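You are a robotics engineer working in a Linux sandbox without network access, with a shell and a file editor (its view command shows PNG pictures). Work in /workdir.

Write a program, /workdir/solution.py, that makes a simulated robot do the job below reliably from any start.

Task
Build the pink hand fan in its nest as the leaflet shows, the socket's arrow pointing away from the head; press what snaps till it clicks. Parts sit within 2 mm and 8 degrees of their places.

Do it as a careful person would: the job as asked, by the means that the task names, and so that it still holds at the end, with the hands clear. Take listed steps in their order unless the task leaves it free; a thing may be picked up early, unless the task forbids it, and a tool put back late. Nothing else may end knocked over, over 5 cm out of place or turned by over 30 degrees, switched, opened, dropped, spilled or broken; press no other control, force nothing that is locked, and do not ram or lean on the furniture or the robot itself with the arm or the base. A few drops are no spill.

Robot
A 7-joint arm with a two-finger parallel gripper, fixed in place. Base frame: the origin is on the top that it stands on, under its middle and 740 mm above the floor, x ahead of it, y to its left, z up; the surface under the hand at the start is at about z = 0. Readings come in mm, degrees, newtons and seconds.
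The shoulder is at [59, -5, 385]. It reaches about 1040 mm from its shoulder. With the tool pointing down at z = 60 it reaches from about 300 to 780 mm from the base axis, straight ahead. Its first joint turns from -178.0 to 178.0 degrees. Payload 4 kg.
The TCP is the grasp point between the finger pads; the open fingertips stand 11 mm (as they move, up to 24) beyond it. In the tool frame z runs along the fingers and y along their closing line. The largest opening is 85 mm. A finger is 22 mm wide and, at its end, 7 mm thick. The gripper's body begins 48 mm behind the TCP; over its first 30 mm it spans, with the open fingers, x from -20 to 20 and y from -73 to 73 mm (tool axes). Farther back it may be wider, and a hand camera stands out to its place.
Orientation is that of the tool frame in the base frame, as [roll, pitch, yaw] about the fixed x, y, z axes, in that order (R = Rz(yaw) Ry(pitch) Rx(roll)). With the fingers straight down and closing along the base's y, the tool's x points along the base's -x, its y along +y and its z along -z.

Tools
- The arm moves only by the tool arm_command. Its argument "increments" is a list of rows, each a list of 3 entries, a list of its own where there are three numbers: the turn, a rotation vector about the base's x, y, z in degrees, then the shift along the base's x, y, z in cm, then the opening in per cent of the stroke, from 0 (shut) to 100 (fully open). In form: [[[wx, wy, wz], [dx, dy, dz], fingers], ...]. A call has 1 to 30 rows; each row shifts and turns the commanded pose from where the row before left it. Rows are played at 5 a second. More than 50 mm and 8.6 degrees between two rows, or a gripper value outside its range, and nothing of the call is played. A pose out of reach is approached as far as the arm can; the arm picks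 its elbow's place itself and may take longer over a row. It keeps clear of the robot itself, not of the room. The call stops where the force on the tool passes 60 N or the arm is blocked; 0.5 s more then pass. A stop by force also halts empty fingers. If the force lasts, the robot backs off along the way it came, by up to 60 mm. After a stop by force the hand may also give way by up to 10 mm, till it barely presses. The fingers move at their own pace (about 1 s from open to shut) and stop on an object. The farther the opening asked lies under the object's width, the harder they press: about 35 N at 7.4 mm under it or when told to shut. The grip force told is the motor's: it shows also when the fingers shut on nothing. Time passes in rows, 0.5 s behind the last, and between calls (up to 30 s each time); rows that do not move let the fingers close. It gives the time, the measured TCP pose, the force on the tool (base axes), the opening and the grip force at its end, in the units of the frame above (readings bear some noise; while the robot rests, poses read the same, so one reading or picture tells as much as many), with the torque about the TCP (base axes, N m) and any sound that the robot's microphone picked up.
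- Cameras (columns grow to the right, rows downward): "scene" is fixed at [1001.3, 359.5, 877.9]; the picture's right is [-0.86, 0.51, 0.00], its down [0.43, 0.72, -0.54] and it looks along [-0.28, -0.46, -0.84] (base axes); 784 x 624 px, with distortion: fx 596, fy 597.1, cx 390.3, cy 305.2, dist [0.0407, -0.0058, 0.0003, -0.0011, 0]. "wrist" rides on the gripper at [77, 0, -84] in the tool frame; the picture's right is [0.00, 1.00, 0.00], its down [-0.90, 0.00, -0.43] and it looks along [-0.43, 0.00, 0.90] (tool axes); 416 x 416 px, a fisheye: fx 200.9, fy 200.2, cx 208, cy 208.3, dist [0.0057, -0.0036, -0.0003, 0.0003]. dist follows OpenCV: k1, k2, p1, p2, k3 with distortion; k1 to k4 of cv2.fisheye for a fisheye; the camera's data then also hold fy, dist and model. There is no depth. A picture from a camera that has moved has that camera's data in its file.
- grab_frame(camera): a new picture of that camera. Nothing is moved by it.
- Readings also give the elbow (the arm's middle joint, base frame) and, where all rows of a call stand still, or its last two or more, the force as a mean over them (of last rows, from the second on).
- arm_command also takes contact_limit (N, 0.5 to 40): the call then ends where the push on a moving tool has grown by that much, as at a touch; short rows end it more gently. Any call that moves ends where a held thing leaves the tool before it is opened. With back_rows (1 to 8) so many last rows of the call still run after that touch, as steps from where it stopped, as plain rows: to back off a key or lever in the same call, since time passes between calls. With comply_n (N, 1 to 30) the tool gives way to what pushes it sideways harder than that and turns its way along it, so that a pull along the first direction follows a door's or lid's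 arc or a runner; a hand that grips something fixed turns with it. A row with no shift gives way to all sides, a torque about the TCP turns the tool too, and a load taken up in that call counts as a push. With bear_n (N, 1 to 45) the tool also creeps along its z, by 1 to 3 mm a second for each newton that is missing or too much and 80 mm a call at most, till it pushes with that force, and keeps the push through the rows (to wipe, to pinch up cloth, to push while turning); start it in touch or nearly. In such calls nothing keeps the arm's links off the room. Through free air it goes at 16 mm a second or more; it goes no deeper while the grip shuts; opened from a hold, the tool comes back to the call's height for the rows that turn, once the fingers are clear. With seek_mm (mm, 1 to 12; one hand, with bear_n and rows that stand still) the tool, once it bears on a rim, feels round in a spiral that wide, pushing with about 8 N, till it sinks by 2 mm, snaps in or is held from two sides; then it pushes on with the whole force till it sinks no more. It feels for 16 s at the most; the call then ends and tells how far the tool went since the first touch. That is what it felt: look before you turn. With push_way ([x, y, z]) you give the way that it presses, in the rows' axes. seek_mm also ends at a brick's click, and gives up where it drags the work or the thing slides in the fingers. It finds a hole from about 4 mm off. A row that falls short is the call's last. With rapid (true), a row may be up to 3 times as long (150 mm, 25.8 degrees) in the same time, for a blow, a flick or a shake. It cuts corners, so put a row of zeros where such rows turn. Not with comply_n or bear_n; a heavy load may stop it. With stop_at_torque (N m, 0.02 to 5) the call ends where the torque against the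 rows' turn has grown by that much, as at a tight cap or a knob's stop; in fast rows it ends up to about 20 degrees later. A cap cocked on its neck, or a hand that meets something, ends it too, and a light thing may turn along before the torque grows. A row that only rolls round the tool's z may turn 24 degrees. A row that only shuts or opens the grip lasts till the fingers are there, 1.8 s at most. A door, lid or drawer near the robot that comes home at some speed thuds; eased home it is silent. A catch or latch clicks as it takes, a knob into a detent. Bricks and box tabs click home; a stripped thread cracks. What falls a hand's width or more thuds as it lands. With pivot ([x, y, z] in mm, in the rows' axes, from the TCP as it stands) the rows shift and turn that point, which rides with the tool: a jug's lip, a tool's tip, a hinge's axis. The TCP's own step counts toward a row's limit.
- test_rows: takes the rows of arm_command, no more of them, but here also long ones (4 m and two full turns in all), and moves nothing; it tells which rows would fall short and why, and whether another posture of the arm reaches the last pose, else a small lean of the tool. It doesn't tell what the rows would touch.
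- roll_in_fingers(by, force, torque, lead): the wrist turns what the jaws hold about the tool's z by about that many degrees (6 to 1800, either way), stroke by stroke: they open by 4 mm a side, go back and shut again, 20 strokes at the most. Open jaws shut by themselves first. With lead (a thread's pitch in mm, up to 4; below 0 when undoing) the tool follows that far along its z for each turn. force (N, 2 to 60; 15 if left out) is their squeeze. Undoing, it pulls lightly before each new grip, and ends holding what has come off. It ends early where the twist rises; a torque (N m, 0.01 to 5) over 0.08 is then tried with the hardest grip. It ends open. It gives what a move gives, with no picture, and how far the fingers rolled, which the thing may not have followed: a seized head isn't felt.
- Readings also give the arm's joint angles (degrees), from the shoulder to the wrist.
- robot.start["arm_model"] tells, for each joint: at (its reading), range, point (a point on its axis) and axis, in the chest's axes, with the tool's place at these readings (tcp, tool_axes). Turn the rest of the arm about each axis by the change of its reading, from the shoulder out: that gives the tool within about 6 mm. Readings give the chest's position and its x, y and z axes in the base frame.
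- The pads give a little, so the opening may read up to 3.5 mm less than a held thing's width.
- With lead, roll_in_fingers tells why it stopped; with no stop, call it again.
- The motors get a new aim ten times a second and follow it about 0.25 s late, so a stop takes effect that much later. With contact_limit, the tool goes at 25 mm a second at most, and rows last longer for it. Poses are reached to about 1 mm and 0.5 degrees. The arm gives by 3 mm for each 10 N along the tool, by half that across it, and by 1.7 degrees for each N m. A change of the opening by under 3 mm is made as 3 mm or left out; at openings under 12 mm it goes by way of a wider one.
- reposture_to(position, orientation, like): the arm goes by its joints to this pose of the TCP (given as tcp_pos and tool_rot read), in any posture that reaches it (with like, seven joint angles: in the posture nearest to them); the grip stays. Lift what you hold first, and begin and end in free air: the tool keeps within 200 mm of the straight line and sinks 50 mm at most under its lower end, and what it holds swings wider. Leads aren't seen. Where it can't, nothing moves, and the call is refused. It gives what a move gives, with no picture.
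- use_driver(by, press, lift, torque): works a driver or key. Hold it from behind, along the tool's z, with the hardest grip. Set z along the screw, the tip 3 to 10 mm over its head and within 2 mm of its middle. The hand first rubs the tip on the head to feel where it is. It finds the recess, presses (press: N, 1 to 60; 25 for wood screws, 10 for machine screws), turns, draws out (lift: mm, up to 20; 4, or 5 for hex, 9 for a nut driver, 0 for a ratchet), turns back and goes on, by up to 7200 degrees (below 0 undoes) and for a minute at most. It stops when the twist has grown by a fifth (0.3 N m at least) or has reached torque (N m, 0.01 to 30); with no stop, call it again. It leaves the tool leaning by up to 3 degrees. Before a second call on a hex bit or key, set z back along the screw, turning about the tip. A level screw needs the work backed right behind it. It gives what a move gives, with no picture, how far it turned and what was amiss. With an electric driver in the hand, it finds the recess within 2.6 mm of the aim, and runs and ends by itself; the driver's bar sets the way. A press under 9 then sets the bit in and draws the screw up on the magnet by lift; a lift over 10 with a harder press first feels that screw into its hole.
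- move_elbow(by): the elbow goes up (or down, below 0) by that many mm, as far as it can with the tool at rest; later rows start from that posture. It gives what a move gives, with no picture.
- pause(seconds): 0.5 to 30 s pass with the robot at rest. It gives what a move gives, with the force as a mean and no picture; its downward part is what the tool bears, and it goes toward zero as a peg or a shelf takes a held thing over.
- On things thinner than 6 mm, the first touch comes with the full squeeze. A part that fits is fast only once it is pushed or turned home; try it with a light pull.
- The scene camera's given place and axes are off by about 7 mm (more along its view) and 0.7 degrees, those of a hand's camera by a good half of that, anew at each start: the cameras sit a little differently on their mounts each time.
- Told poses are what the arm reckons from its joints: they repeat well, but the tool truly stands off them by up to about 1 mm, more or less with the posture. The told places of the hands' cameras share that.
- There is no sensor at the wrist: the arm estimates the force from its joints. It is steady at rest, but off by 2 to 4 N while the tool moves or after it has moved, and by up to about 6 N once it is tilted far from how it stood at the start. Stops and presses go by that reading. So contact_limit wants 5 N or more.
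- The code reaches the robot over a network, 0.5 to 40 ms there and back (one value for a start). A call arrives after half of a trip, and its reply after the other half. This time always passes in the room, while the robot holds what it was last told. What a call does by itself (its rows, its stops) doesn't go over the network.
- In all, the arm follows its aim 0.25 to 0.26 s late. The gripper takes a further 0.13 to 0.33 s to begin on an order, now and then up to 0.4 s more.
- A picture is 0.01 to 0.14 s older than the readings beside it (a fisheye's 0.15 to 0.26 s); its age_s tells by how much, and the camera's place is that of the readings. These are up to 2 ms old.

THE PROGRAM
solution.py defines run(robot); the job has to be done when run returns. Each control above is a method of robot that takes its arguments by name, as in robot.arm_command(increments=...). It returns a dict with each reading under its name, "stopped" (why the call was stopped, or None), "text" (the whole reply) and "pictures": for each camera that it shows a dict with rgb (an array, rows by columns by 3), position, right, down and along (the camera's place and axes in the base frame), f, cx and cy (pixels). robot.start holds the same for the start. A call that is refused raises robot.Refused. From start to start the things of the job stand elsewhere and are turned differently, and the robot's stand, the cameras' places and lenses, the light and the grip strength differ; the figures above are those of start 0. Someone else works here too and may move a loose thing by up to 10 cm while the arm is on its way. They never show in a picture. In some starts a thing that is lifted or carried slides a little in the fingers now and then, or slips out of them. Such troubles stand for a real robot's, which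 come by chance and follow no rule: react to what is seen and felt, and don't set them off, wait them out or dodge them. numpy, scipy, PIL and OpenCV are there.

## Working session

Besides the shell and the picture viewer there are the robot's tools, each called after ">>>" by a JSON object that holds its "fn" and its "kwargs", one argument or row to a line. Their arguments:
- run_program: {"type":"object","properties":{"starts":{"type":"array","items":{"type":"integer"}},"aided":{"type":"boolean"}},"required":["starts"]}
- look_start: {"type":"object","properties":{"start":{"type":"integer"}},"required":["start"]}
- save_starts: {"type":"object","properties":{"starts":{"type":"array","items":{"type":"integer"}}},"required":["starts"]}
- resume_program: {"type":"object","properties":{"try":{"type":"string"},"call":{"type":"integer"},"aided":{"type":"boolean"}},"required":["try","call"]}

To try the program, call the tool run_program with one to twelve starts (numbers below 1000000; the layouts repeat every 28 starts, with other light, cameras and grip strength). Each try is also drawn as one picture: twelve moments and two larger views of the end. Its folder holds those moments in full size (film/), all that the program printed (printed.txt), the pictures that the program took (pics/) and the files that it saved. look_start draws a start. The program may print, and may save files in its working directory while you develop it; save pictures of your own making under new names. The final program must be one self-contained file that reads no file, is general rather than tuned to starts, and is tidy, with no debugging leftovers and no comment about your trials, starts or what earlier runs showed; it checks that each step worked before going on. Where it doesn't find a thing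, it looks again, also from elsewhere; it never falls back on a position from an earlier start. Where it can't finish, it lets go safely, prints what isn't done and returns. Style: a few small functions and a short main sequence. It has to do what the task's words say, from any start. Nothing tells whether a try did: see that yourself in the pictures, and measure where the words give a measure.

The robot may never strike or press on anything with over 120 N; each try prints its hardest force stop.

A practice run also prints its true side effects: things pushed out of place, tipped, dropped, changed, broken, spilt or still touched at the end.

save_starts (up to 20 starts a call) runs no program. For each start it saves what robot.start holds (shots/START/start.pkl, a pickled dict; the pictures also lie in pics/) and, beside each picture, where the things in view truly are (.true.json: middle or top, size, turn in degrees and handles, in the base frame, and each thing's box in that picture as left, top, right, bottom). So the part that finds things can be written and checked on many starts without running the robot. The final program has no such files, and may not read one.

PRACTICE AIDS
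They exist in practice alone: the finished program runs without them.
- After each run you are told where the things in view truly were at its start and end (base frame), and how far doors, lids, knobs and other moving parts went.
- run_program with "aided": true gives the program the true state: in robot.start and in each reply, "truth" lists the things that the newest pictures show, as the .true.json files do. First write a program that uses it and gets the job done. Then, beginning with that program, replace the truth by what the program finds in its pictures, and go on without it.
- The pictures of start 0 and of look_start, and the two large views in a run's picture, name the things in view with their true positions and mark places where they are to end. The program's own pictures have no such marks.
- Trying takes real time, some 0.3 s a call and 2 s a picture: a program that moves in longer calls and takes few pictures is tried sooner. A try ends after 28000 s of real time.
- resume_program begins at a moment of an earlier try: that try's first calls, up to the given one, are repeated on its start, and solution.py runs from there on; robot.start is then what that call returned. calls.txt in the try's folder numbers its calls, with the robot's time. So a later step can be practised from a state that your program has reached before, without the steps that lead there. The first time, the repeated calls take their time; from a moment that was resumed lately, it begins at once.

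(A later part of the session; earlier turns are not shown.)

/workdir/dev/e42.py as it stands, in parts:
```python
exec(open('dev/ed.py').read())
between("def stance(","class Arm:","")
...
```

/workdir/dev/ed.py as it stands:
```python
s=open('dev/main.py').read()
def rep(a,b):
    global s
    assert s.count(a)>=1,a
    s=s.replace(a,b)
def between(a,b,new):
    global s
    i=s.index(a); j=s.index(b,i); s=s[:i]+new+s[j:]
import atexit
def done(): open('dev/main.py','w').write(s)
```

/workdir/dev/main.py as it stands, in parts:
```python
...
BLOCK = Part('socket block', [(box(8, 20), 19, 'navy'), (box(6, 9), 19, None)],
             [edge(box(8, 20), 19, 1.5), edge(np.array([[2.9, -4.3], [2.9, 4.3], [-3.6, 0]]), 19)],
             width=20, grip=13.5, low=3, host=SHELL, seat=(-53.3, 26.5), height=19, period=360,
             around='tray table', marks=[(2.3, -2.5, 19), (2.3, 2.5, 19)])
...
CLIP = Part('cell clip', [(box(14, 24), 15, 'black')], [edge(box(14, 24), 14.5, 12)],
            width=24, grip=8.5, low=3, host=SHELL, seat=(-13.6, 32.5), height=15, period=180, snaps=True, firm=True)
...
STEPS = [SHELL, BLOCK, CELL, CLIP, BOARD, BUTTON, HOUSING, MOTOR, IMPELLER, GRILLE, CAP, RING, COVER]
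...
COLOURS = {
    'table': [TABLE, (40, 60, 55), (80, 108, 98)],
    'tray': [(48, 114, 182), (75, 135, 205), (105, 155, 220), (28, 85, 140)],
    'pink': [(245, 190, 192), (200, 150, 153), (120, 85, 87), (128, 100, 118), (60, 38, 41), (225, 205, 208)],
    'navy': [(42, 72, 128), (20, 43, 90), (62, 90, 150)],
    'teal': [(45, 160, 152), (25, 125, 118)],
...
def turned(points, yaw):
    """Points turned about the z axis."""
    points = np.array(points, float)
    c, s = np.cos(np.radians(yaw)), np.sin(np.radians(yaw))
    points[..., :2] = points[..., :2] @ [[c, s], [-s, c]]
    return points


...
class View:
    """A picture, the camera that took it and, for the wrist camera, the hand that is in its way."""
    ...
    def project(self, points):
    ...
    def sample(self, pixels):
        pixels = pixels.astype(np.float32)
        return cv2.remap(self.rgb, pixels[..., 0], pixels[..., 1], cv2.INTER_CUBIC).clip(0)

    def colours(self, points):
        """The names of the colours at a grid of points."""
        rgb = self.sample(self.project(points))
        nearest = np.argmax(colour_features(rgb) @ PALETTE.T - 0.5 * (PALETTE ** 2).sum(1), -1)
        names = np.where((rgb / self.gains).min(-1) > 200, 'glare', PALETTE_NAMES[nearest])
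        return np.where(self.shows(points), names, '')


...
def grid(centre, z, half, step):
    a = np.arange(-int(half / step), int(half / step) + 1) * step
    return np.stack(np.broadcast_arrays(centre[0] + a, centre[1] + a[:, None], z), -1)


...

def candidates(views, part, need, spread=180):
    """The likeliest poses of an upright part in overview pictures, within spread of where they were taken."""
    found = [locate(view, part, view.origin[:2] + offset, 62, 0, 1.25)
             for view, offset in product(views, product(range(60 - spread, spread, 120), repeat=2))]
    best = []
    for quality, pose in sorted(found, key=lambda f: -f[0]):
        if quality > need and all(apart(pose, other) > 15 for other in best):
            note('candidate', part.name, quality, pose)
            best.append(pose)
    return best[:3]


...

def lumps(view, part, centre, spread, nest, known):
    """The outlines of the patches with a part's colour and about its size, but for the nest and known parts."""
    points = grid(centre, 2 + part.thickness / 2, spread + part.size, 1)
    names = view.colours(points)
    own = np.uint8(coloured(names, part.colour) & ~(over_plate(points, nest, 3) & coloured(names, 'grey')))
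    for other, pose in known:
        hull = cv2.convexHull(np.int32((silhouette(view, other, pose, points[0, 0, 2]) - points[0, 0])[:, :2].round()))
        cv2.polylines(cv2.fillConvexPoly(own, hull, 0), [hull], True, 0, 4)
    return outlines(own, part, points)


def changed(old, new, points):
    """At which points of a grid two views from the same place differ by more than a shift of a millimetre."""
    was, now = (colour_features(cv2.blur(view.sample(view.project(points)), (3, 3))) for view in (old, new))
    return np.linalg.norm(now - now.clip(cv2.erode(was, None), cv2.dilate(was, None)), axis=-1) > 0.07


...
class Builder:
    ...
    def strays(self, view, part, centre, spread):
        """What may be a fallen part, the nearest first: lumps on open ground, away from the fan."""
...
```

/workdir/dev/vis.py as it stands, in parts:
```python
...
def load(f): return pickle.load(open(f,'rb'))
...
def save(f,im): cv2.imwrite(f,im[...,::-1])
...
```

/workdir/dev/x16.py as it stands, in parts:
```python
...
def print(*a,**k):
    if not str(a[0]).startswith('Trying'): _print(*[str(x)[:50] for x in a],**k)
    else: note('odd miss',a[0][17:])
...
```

>>> {"fn": "run_program", "kwargs": {
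  "starts": [10,7],
  "aided": true
}}

```text
start 10: the program ran to its end; ended at 644 s after 322 calls; force stops 0; side effects: none; picture: runs/083_start10/film.png
truly, at the start (base frame, mm): ribbed handle shell middle [633.0, -228.0, 11.0], turned 89.0 degrees; charging socket block middle [630.0, -338.0, 14.0], turned 89.0 degrees; fan battery cell middle [465.0, -28.0, 9.0], turned 83.0 degrees; switch board middle [566.0, -182.0, 10.0], turned 89.0 degrees; head housing middle [684.0, 220.0, 31.0], turned 76.0 degrees; small motor middle [721.0, 308.0, 19.0], turned 76.0 degrees; front grille middle [555.0, 239.0, 8.0], turned 76.0 degrees; cell clip middle [564.0, -252.0, 11.0], turned 89.0 degrees; button cap middle [563.0, -322.0, 10.0], turned 89.0 degrees; loose impeller middle [655.0, 311.0, 12.0], turned 76.0 degrees; display cap middle [618.0, 225.0, 8.0], turned 76.0 degrees; front ring middle [574.0, 327.0, 9.0], turned 76.0 degrees; handle cover middle [499.0, -250.0, 13.0], turned 89.0 degrees; hand fan leaflet middle [304.0, 24.0, 133.0], turned 84.0 degrees; head parts tray middle [629.0, 267.0, 7.0], turned 76.0 degrees; handle parts tray middle [567.0, -252.0, 7.0], turned 89.0 degrees
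truly, at the end (base frame, mm): ribbed handle shell middle [633.0, -228.0, 11.0], turned 89.0 degrees; charging socket block middle [631.0, -338.0, 14.0], turned 90.0 degrees; fan battery cell middle [465.0, -28.0, 9.0], turned 83.0 degrees; switch board middle [566.0, -182.0, 10.0], turned 89.0 degrees; head housing middle [684.0, 220.0, 31.0], turned 76.0 degrees; small motor middle [721.0, 308.0, 19.0], turned 76.0 degrees; front grille middle [555.0, 239.0, 8.0], turned 76.0 degrees; cell clip middle [584.0, -354.0, 11.0], turned -92.0 degrees; button cap middle [563.0, -323.0, 10.0], turned 115.0 degrees; loose impeller middle [655.0, 311.0, 12.0], turned 76.0 degrees; display cap middle [618.0, 225.0, 8.0], turned 76.0 degrees; front ring middle [574.0, 327.0, 9.0], turned 76.0 degrees; handle cover middle [499.0, -250.0, 13.0], turned 89.0 degrees; head parts tray middle [629.0, 267.0, 7.0], turned 76.0 degrees; hand fan leaflet middle [304.0, 24.0, 133.0], turned 84.0 degrees; boxed wrist strap middle [284.0, 346.0, 14.0], turned 90.0 degrees

start 7: the program ran to its end; ended at 228 s after 107 calls; force stops 0; side effects: none; picture: runs/083_start7/film.png
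truly, at the start (base frame, mm): ribbed handle shell middle [684.0, -225.0, 11.0], turned 87.0 degrees; charging socket block middle [678.0, -335.0, 14.0], turned 87.0 degrees; fan battery cell middle [530.0, 88.0, 9.0], turned 58.0 degrees; switch board middle [618.0, -177.0, 10.0], turned 87.0 degrees; head housing middle [651.0, 249.0, 31.0], turned 85.0 degrees; small motor middle [675.0, 342.0, 19.0], turned 85.0 degrees; front grille middle [520.0, 249.0, 8.0], turned 85.0 degrees; cell clip middle [615.0, -247.0, 11.0], turned 87.0 degrees; button cap middle [611.0, -316.0, 10.0], turned 87.0 degrees; loose impeller middle [609.0, 335.0, 12.0], turned 85.0 degrees; display cap middle [585.0, 244.0, 8.0], turned 85.0 degrees; front ring middle [526.0, 338.0, 9.0], turned 85.0 degrees; handle cover middle [550.0, -243.0, 13.0], turned 87.0 degrees; hand fan leaflet middle [355.0, -91.0, 133.0], turned 96.0 degrees; handle parts tray middle [618.0, -247.0, 7.0], turned 87.0 degrees
truly, at the end (base frame, mm): ribbed handle shell middle [684.0, -225.0, 11.0], turned 87.0 degrees; fan battery cell middle [530.0, 88.0, 9.0], turned 58.0 degrees; switch board middle [619.0, -177.0, 10.0], turned 87.0 degrees; head housing middle [651.0, 249.0, 31.0], turned 85.0 degrees; small motor middle [675.0, 342.0, 19.0], turned 85.0 degrees; front grille middle [520.0, 249.0, 8.0], turned 85.0 degrees; cell clip middle [615.0, -247.0, 11.0], turned 87.0 degrees; button cap middle [764.0, -13.0, 6.0], turned 88.0 degrees; loose impeller middle [609.0, 335.0, 12.0], turned 85.0 degrees; display cap middle [585.0, 244.0, 8.0], turned 85.0 degrees; front ring middle [526.0, 338.0, 9.0], turned 85.0 degrees; handle cover middle [550.0, -243.0, 13.0], turned 87.0 degrees; handle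 parts tray middle [618.0, -247.0, 7.0], turned 87.0 degrees; hand fan leaflet middle [355.0, -91.0, 133.0], turned 96.0 degrees; head parts tray middle [589.0, 287.0, 7.0], turned 85.0 degrees
```

```bash
cd /workdir && python3 dev/summ.py 083 60 | cut -c1-150 | head -70
```

```text
== runs/083_start10 grasps 22 cpu 49 
   34 odd STAGED button cap [-114.4 20.01] 10.00 0.00 -23.98
   40 odd narrow button cap [-0.16 0.17 4.36]
   46 STOP stopped in row 8: the held thing left the tool; the commanded pose is now the measured one
   55 odd GOT button cap 21 calls; tray moved [0.00 0.00 0.00 0.00] F 2.88
   71 odd STAGED socket block [-108.3 -39.90] 14.00 0.00 -19.04
   88 odd GOT socket block 17 calls; tray moved [0.00 0.00 0.00 0.00] F 3.30
   116 odd STAGED button cap [-108.3 75.12] 10.00 -93.00 -16.93
   118 odd strays button cap [490.0 -356.5 4.00 90.05 15.01 10.01] [489.8 -359.6 4.00 90.05 12.00 12.00]
   130 odd strays button cap [509.8 42.03 0.00 270.1 13.01 12.00] [510.1 42.69 0.00 270.1 12.00 12.00]
   142 odd strays button cap [511.3 48.53 0.00 270.1 14.00 11.01] [511.1 50.75 0.00 270.1 12.00 12.00]
   154 odd strays button cap [509.3 46.53 0.00 270.1 14.00 11.01] [509.6 47.68 0.00 270.1 12.00 12.00]
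   169 odd GOT button cap 53 calls; tray moved [0.00 0.00 0.00 0.00] F 4.30
   197 odd STAGED socket block [-101.0 -59.77] 8.00 4.00 -12.05
   199 fit socket block 0.45 [622.8 -350.2 4.00 259.0]
   199 odd strays socket block [625.0 -355.0 4.00 89.44 28.06 20.11]
   203 odd narrow socket block [0.33 0.24 28.50]
   213 odd strays socket block [506.8 49.03 0.00 270.1 21.01 20.01] [505.4 50.14 0.00 270.2 8.00 20.00]
   228 odd GOT socket block 31 calls; tray moved [0.00 0.00 0.00 0.00] F 3.21
   256 odd STAGED cell clip [-101.7 -18.78] 11.00 179.00 -12.02
   258 fit cell clip 0.00 [584.0 -346.0 0.00 100.0]
   258 odd strays cell clip
   266 fit cell clip 0.37 [508.7 -22.94 0.00 88.03]
   266 odd strays cell clip
   274 fit cell clip 0.35 [510.2 -56.20 0.00 92.02]
   274 odd strays cell clip
   276 fit cell clip 0.41 [506.2 -21.15 0.00 87.02]
   276 odd strays cell clip [506.2 -21.15 0.00 87.02 14.00 24.00]
   278 fit cell clip 0.35 [511.8 -21.69 0.00 87.97]
   278 odd strays cell clip [511.8 -21.69 0.00 87.97 14.00 24.00]
   281 odd grasp cell clip [0.22 0.19 -0.43] 0.00
   282 odd miss the cell clip could not be gripped.
   284 fit cell clip 0.35 [508.0 -21.27 0.00 87.45]
   284 odd strays cell clip
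   292 fit cell clip 0.45 [511.2 -18.46 0.00 90.09]
   292 odd strays cell clip
   294 fit cell clip 0.40 [618.0 226.2 4.00 102.1]
   294 odd strays cell clip
   296 fit cell clip 0.42 [506.9 -19.75 0.00 86.91]
   296 odd strays cell clip
   304 fit cell clip 0.30 [506.2 -51.89 0.00 95.12]
   304 odd strays cell clip
   306 fit cell clip 0.28 [621.6 225.8 4.00 165.2]
   306 odd strays cell clip
   308 fit cell clip 0.24 [510.0 -52.62 0.00 113.4]
   308 odd strays cell clip
   316 fit cell clip 0.35 [513.8 -21.54 0.00 79.38]
   316 odd strays cell clip
   318 fit cell clip 0.42 [512.4 -23.05 0.00 88.83]
   318 odd strays cell clip
   320 fit cell clip 0.41 [617.0 227.3 4.00 95.17]
   320 odd strays cell clip
   320 odd FAILED cell clip the cell clip was not found
== runs/083_start7 grasps 7 cpu 23 
   34 odd STAGED button cap [-112.2 20.16] 10.00 0.00 -19.02
   40 odd narrow button cap [0.90 -0.52 4.13]
   53 odd GOT button cap 19 calls; tray moved [0.00 0.00 0.00 0.00] F 4.64
   69 odd STAGED socket block [-108.0 -40.71] 14.00 -1.00 -17.98
   71 fit socket block 0.53 [651.9 -357.9 4.00 87.00]
   86 odd GOT socket block 17 calls; tray moved [0.00 0.00 0.00 0.00] F 1.66
   105 REACH
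   105 odd FAILED button cap the hand did not get to the button cap
```

```bash
cd /workdir && ls runs/083_start10/pics | tail -45 | tr '\n' ' '; grep -n "grab_frame" runs/083_start10/calls.txt | sed -n 1,200p | awk -F'[: ]+' '{printf "%s ", $2}' | tail -c 400
```

```text
314_wrist.png 316_wrist.json 316_wrist.png 318_wrist.json 318_wrist.png 320_wrist.json 320_wrist.png 326_wrist.json 326_wrist.png 328_wrist.json 328_wrist.png 331_wrist.json 331_wrist.png 333_wrist.json 333_wrist.png 335_wrist.json 335_wrist.png 337_wrist.json 337_wrist.png 339_wrist.json 339_wrist.png 341_wrist.json 341_wrist.png 343_wrist.json 343_wrist.png 345_wrist.json 345_wrist.png 347_wrist.json 347_wrist.png 350_wrist.json 350_wrist.png 352_wrist.json 352_wrist.png 354_wrist.json 354_wrist.png 356_wrist.json 356_wrist.png 358_wrist.json 358_wrist.png 360_wrist.json 360_wrist.png 362_wrist.json 362_wrist.png 364_wrist.json 364_wrist.png 5 7 9 11 13 15 17 19 21 23 25 36 38 50 52 62 73 75 85 95 97 118 120 130 142 154 166 176 178 199 201 213 225 235 237 258 260 262 264 266 268 270 272 274 276 278 284 286 288 290 292 294 296 298 300 302 304 306 308 310 312 314 316 318 320 
```

```bash
cd /workdir && ls runs/083_start10/pics/*wrist.png | wc -l; python3 - <<'E'
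import glob,re
from PIL import Image
fs=sorted(glob.glob('runs/083_start10/pics/*wrist.png'))
calls=[int(l.split()[0].rstrip(':')) for l in open('runs/083_start10/calls.txt') if 'grab_frame' in l]
print(len(fs),len(calls))
fs=fs[len(fs)-len(calls):]
m=dict(zip(calls,fs))
im=Image.new('RGB',(1664,832))
for i,c in enumerate((258,264)):
    print(m[c]); im.paste(Image.open(m[c]).resize((832,832),Image.BICUBIC),(832*i,0))
im.save('dev/tmp.png')
E
```

```text
66
66 65
runs/083_start10/pics/299_wrist.png
runs/083_start10/pics/305_wrist.png
```

View /workdir/dev/tmp.png

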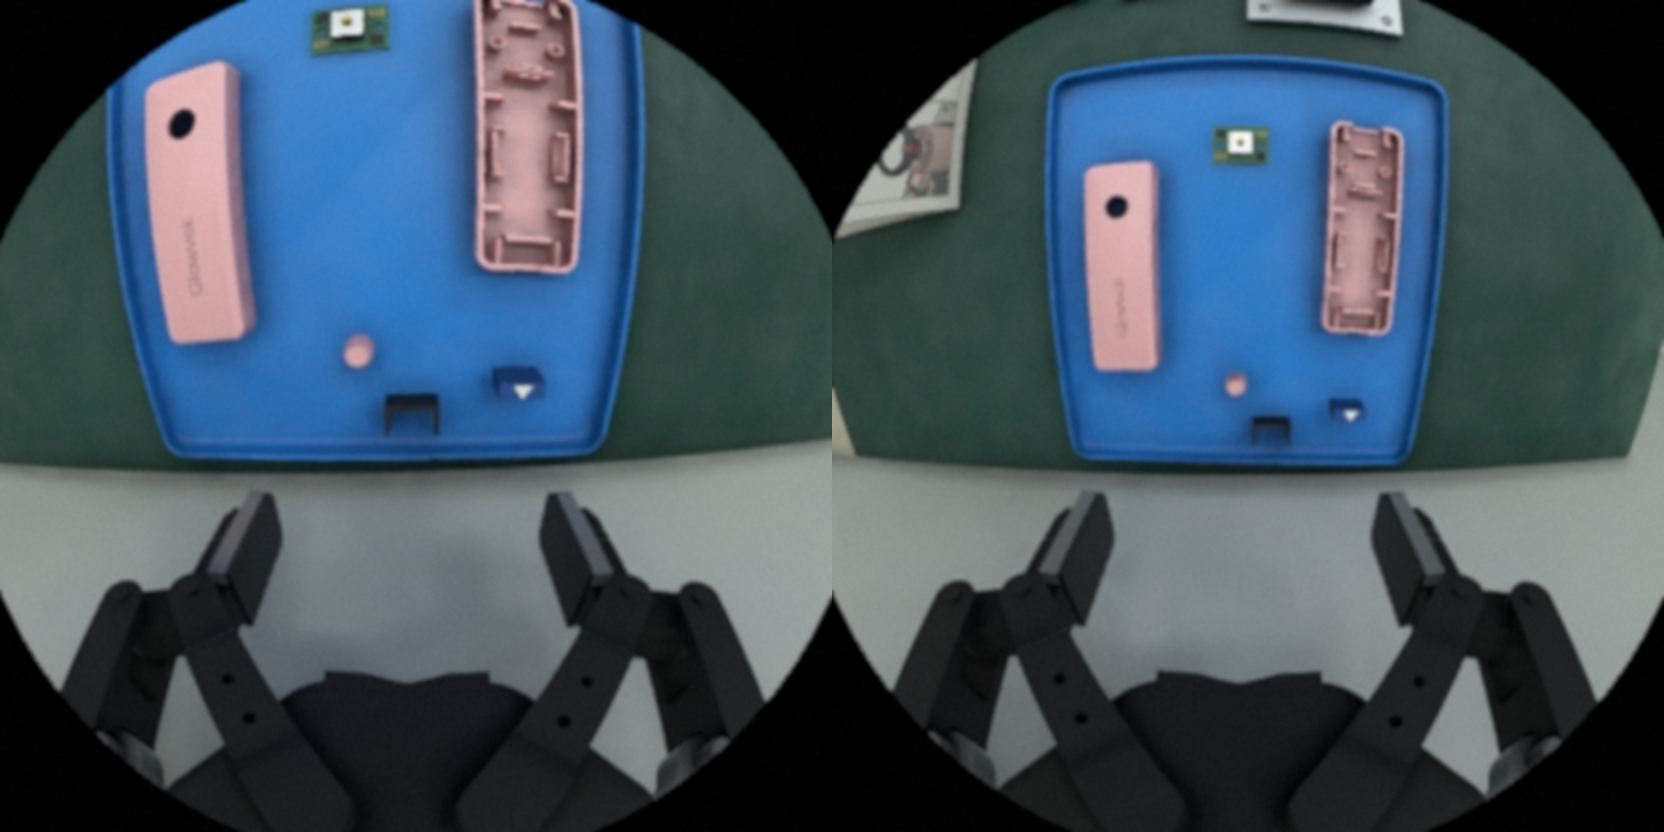

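```bash
cd /workdir && cat runs/083_start10/pics/299_wrist.json | head -c 600; echo; cat > dev/t_clip.py <<'E'
import sys,json,pickle
exec(open('dev/main.py').read()); exec(open('dev/dbg.py').read())
from PIL import Image
log=pickle.load(open('runs/083_start10/log.pkl','rb'))
cal=[l for l in log if l[0]=='note' and l[2][0]=='calibrated'][0][2]
nest,mount=cal[1],cal[2]
def view(f,call):
    j=json.load(open(f'runs/083_start10/pics/{f}_wrist.json')); 
    j=j.get('camera',j)
    j['rgb']=np.array(Image.open(f'runs/083_start10/pics/{f}_wrist.png').convert('RGB')); j['position']=np.array(j['position'])
    r=[l for l in log if l[0]=='arm_command' and l[1]<call][-1][3]
    return View(j,r,mount)
ims=[]
for f,c in ((299,258),(305,264)):
    v=view(f,c); pts=grid((584,-354),9,30,1); n=v.colours(pts)
    im=np.zeros(n.shape+(3,),np.uint8)
    for k,cs in COLOURS.items(): im[n==k]=cs[0]
    ims.append(np.hstack([im,v.sample(v.project(pts)).clip(0,255).astype(np.uint8)]))
    print([ (cv2.minAreaRect(np.float32(o))) for o in lumps(v,CLIP,np.array([584,-354]),75,nest,[])])
Image.fromarray(np.hstack(ims)).resize((61*4*6,61*6),0).save('dev/tmp.png')
E
python3 dev/t_clip.py
```

```text
{"position": [587.2, -269.9, 168.5], "right": [0.9994, -0.0351, 0.0001], "down": [-0.0306, -0.8718, 0.4891], "along": [-0.017, -0.4888, -0.8723], "f": 200.9, "cx": 208.0, "cy": 208.3, "fy": 200.2, "dist": [0.0057, -0.0036, -0.0003, 0.0003], "model": "fisheye", "age_s": 0.215}
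[((497.767578125, -418.0205383300781), (27.227256774902344, 15.646086692810059), 85.60128784179688), ((658.4000244140625, -426.300048828125), (12.074766159057617, 29.516094207763672), 26.56505012512207)]
[((675.5, -427.0), (32.0, 19.0), 90.0)]
```

View /workdir/dev/tmp.png

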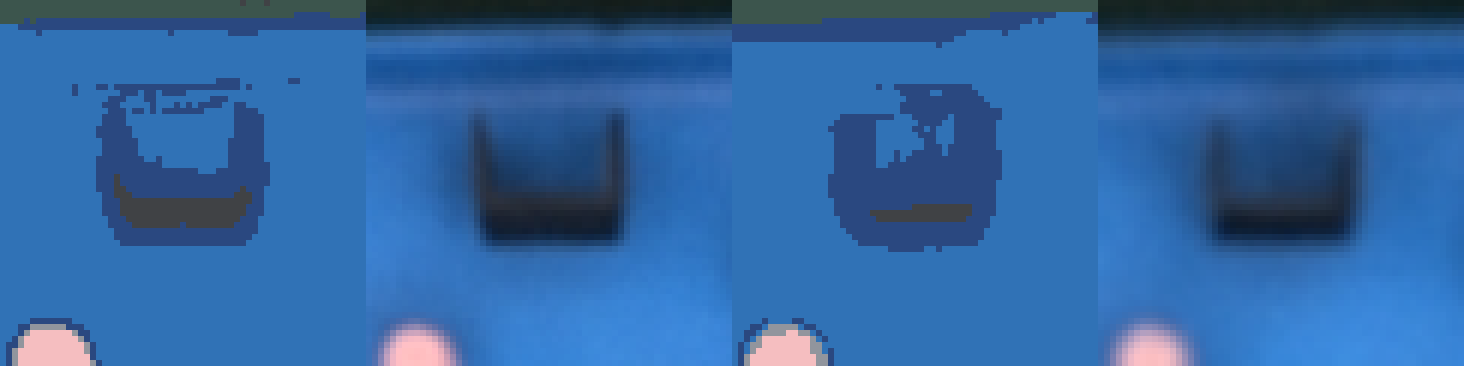

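```bash
cd /workdir && python3 - <<'E'
exec(open('dev/ed.py').read())
rep("""    for other, pose in known:
        hull =""","""    if part is CLIP:   # its thin legs blend with a tray
        own |= cv2.dilate(cv2.erode(own, np.ones((2, 2))), np.ones((15, 15))) & (names == 'navy')
    for other, pose in known:
        hull =""")
done()
E
python3 dev/t_clip.py; ls runs | tail -30 | tr '\n' ' '; ls dev/*.py | tr '\n' ' '
```

```text
[((583.747802734375, -350.7025146484375), (28.158571243286133, 15.83919620513916), 2.7263107299804688), ((497.767578125, -418.0205383300781), (27.227256774902344, 15.646086692810059), 85.60128784179688), ((658.4000244140625, -426.300048828125), (12.074766159057617, 29.516094207763672), 26.56505012512207)]
[((584.5, -349.5), (13.0, 25.0), 90.0), ((675.5, -427.0), (32.0, 19.0), 90.0)]
076_start208 076_start209 076_start210 076_start211 077_start212 077_start213 077_start214 077_start215 077_start216 077_start217 077_start218 077_start219 077_start220 077_start221 077_start222 077_start223 078_start212 079_start212 080_start0 080_start2 080_start5 080_start7 081_start0 081_start10 081_start4 082_start0 082_start10 082_start7 083_start10 083_start7 dev/base.py dev/c1.py dev/c10.py dev/c11.py dev/c12.py dev/c13.py dev/c2.py dev/c3.py dev/c4.py dev/c5.py dev/c6.py dev/c7.py dev/c8.py dev/c9.py dev/calls.py dev/dbg.py dev/ds.py dev/e1.py dev/e10.py dev/e11.py dev/e12.py dev/e13.py dev/e14.py dev/e15.py dev/e16.py dev/e17.py dev/e18.py dev/e19.py dev/e2.py dev/e20.py dev/e21.py dev/e22.py dev/e23.py dev/e24.py dev/e25.py dev/e26.py dev/e27.py dev/e28.py dev/e29.py dev/e3.py dev/e30.py dev/e31.py dev/e32.py dev/e33.py dev/e34.py dev/e35.py dev/e36.py dev/e37.py dev/e38.py dev/e39.py dev/e4.py dev/e40.py dev/e41.py dev/e42.py dev/e5.py dev/e6.py dev/e7.py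 dev/e8.py dev/e9.py dev/ed.py dev/exp.py dev/fin.py dev/final.py dev/fit.py dev/gal.py dev/held.py dev/hid.py dev/leaf.py dev/leaf2.py dev/main.py dev/main_v10.py dev/main_v11.py dev/main_v12.py dev/main_v6.py dev/main_v7a.py dev/main_v7b.py dev/main_v7c.py dev/main_v7d.py dev/main_v7e.py dev/main_v7f.py dev/main_v7g_eased.py dev/main_v8a.py dev/main_v9.py dev/mkres.py dev/mont.py dev/off.py dev/pd.py dev/percept.py dev/scan.py dev/sheet.py dev/slide.py dev/strip.py dev/summ.py dev/t1.py dev/t10.py dev/t11.py dev/t12.py dev/t13.py dev/t14.py dev/t15.py dev/t16.py dev/t17.py dev/t18.py dev/t19.py dev/t2.py dev/t20.py dev/t3.py dev/t30.py dev/t31.py dev/t32.py dev/t33.py dev/t4.py dev/t5.py dev/t6.py dev/t7.py dev/t8.py dev/t9.py dev/t_clip.py dev/tr.py dev/u1.py dev/u2.py dev/u3.py dev/u4.py dev/u5.py dev/u6.py dev/u7.py dev/u8.py dev/vis.py dev/w1.py dev/w2.py dev/w3.py dev/w4.py dev/w5.py dev/w6.py dev/w7.py dev/w8.py dev/x1.py dev/x10.py dev/x11.py dev/x12.py dev/x13.py dev/x14.py dev/x15.py dev/x16.py dev/x17.py dev/x18.py dev/x2.py dev/x3.py dev/x4.py dev/x5.py dev/x6.py dev/x7.py dev/x8.py dev/x9.py dev/y1.py dev/y2.py dev/y3.py dev/y4.py dev/y5.py dev/y6.py dev/y7.py dev/y8.py dev/y9.py 
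```

```bash
cd /workdir && cat > dev/t_clip2.py <<'E'
import sys,json,pickle,glob
src=open('dev/main.py').read()
exec(src); exec(open('dev/dbg.py').read())
def note(*a): pass
new=lumps
i=src.index('def lumps'); j=src.index('def changed')
exec(src[i:j].replace('if part is CLIP:','if False:')); old=lumps
from PIL import Image
for d in sorted(glob.glob('runs/076_*')):
    log=pickle.load(open(d+'/log.pkl','rb'))
    cal=[l for l in log if l[0]=='note' and l[2][0]=='calibrated'][0][2]
    nest,mount=cal[1],cal[2]
    fs=sorted(glob.glob(d+'/pics/*wrist.png'))
    calls=[l[1] for l in log if l[0]=='grab_frame' and l[2]['camera']=='wrist']
    fs=fs[len(fs)-len(calls):]
    b=Builder.__new__(Builder); b.nest=nest; b.built=[]; b.lie=nest[3]; b.upsets=1
    b.stock={p:[] for p in STEPS}
    for l in log:
        if l[0]=='note' and l[2][0]=='candidate' and l[1]<27:
            p=[p for p in STEPS if p.name==l[2][1]][0]
            if not b.stock[p]: b.stock[p]=[l[2][3]]
    res=[]
    for f,c in list(zip(fs,calls))[7:10]:
        j=json.load(open(f[:-3]+'json')); j['rgb']=np.array(Image.open(f).convert('RGB')); j['position']=np.array(j['position'])
        v=View(j,[l for l in log if l[0]=='arm_command' and l[1]<c][-1][3],mount)
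        r=[]
        for lumps in (old,new):
            r.append([tuple(int(x) for x in turned(p[:2]-nest[:2],-nest[3])) for s,p in b.strays(v,CLIP,v.origin,200)])
        res.append(r)
    print(d[5:],'clip',turned(b.stock[CLIP][0][:2]-nest[:2],-nest[3]).round(),'block',turned(b.stock[BLOCK][0][:2]-nest[:2],-nest[3]).round(),[r if r[0]!=r[1] else len(r[0]) for r in res])
E
python3 dev/t_clip2.py 2>&1 | cut -c1-250
```

```text
076_start184 clip [-234.   53.] block [-319.  -15.] [0, 0, [[(-234, 53)], [(-236, 54)]]]
076_start191 clip [-225.   50.] block [-313.  -13.] [0, 0, [[(-225, 49)], [(-227, 50)]]]
076_start202 clip [-235.   53.] block [-320.  -15.] [0, 0, [[(-235, 53)], [(-237, 52)]]]
076_start203 clip [-233.   51.] block [-321.  -13.] [0, 0, [[(-233, 50)], [(-234, 50)]]]
076_start204 clip [-228.   51.] block [-314.  -16.] [0, 0, 1]
076_start205 clip [-230.   27.] block [-314.  -43.] [0, 0, [[(-231, 27)], [(-232, 27)]]]
076_start206 clip [-238.   51.] block [-324.  -15.] [0, 0, [[(-238, 51)], [(-240, 51)]]]
076_start207 clip [-230.   65.] block [-315.   -3.] [0, 0, [[(-230, 65)], [(-232, 66)]]]
076_start208 clip [-225.   48.] block [-317.  -10.] [0, 0, [[(-225, 48)], [(-226, 49)]]]
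076_start209 clip [-234.   28.] block [-315.  -43.] [0, 0, [[(-234, 27)], [(-235, 27)]]]
076_start210 clip [-236.   52.] block [-322.  -15.] [0, 0, [[(-237, 52)], [(-238, 52)]]]
076_start211 clip [-226.   26.] block [-315.  -36.] [0, 0, [[(-225, 25)], [(-228, 26)]]]
```

```bash
cd /workdir && cp dev/main.py dev/main_v13.py && cat dev/main.py dev/dbg.py > solution.py
```

```text
(no output)
```

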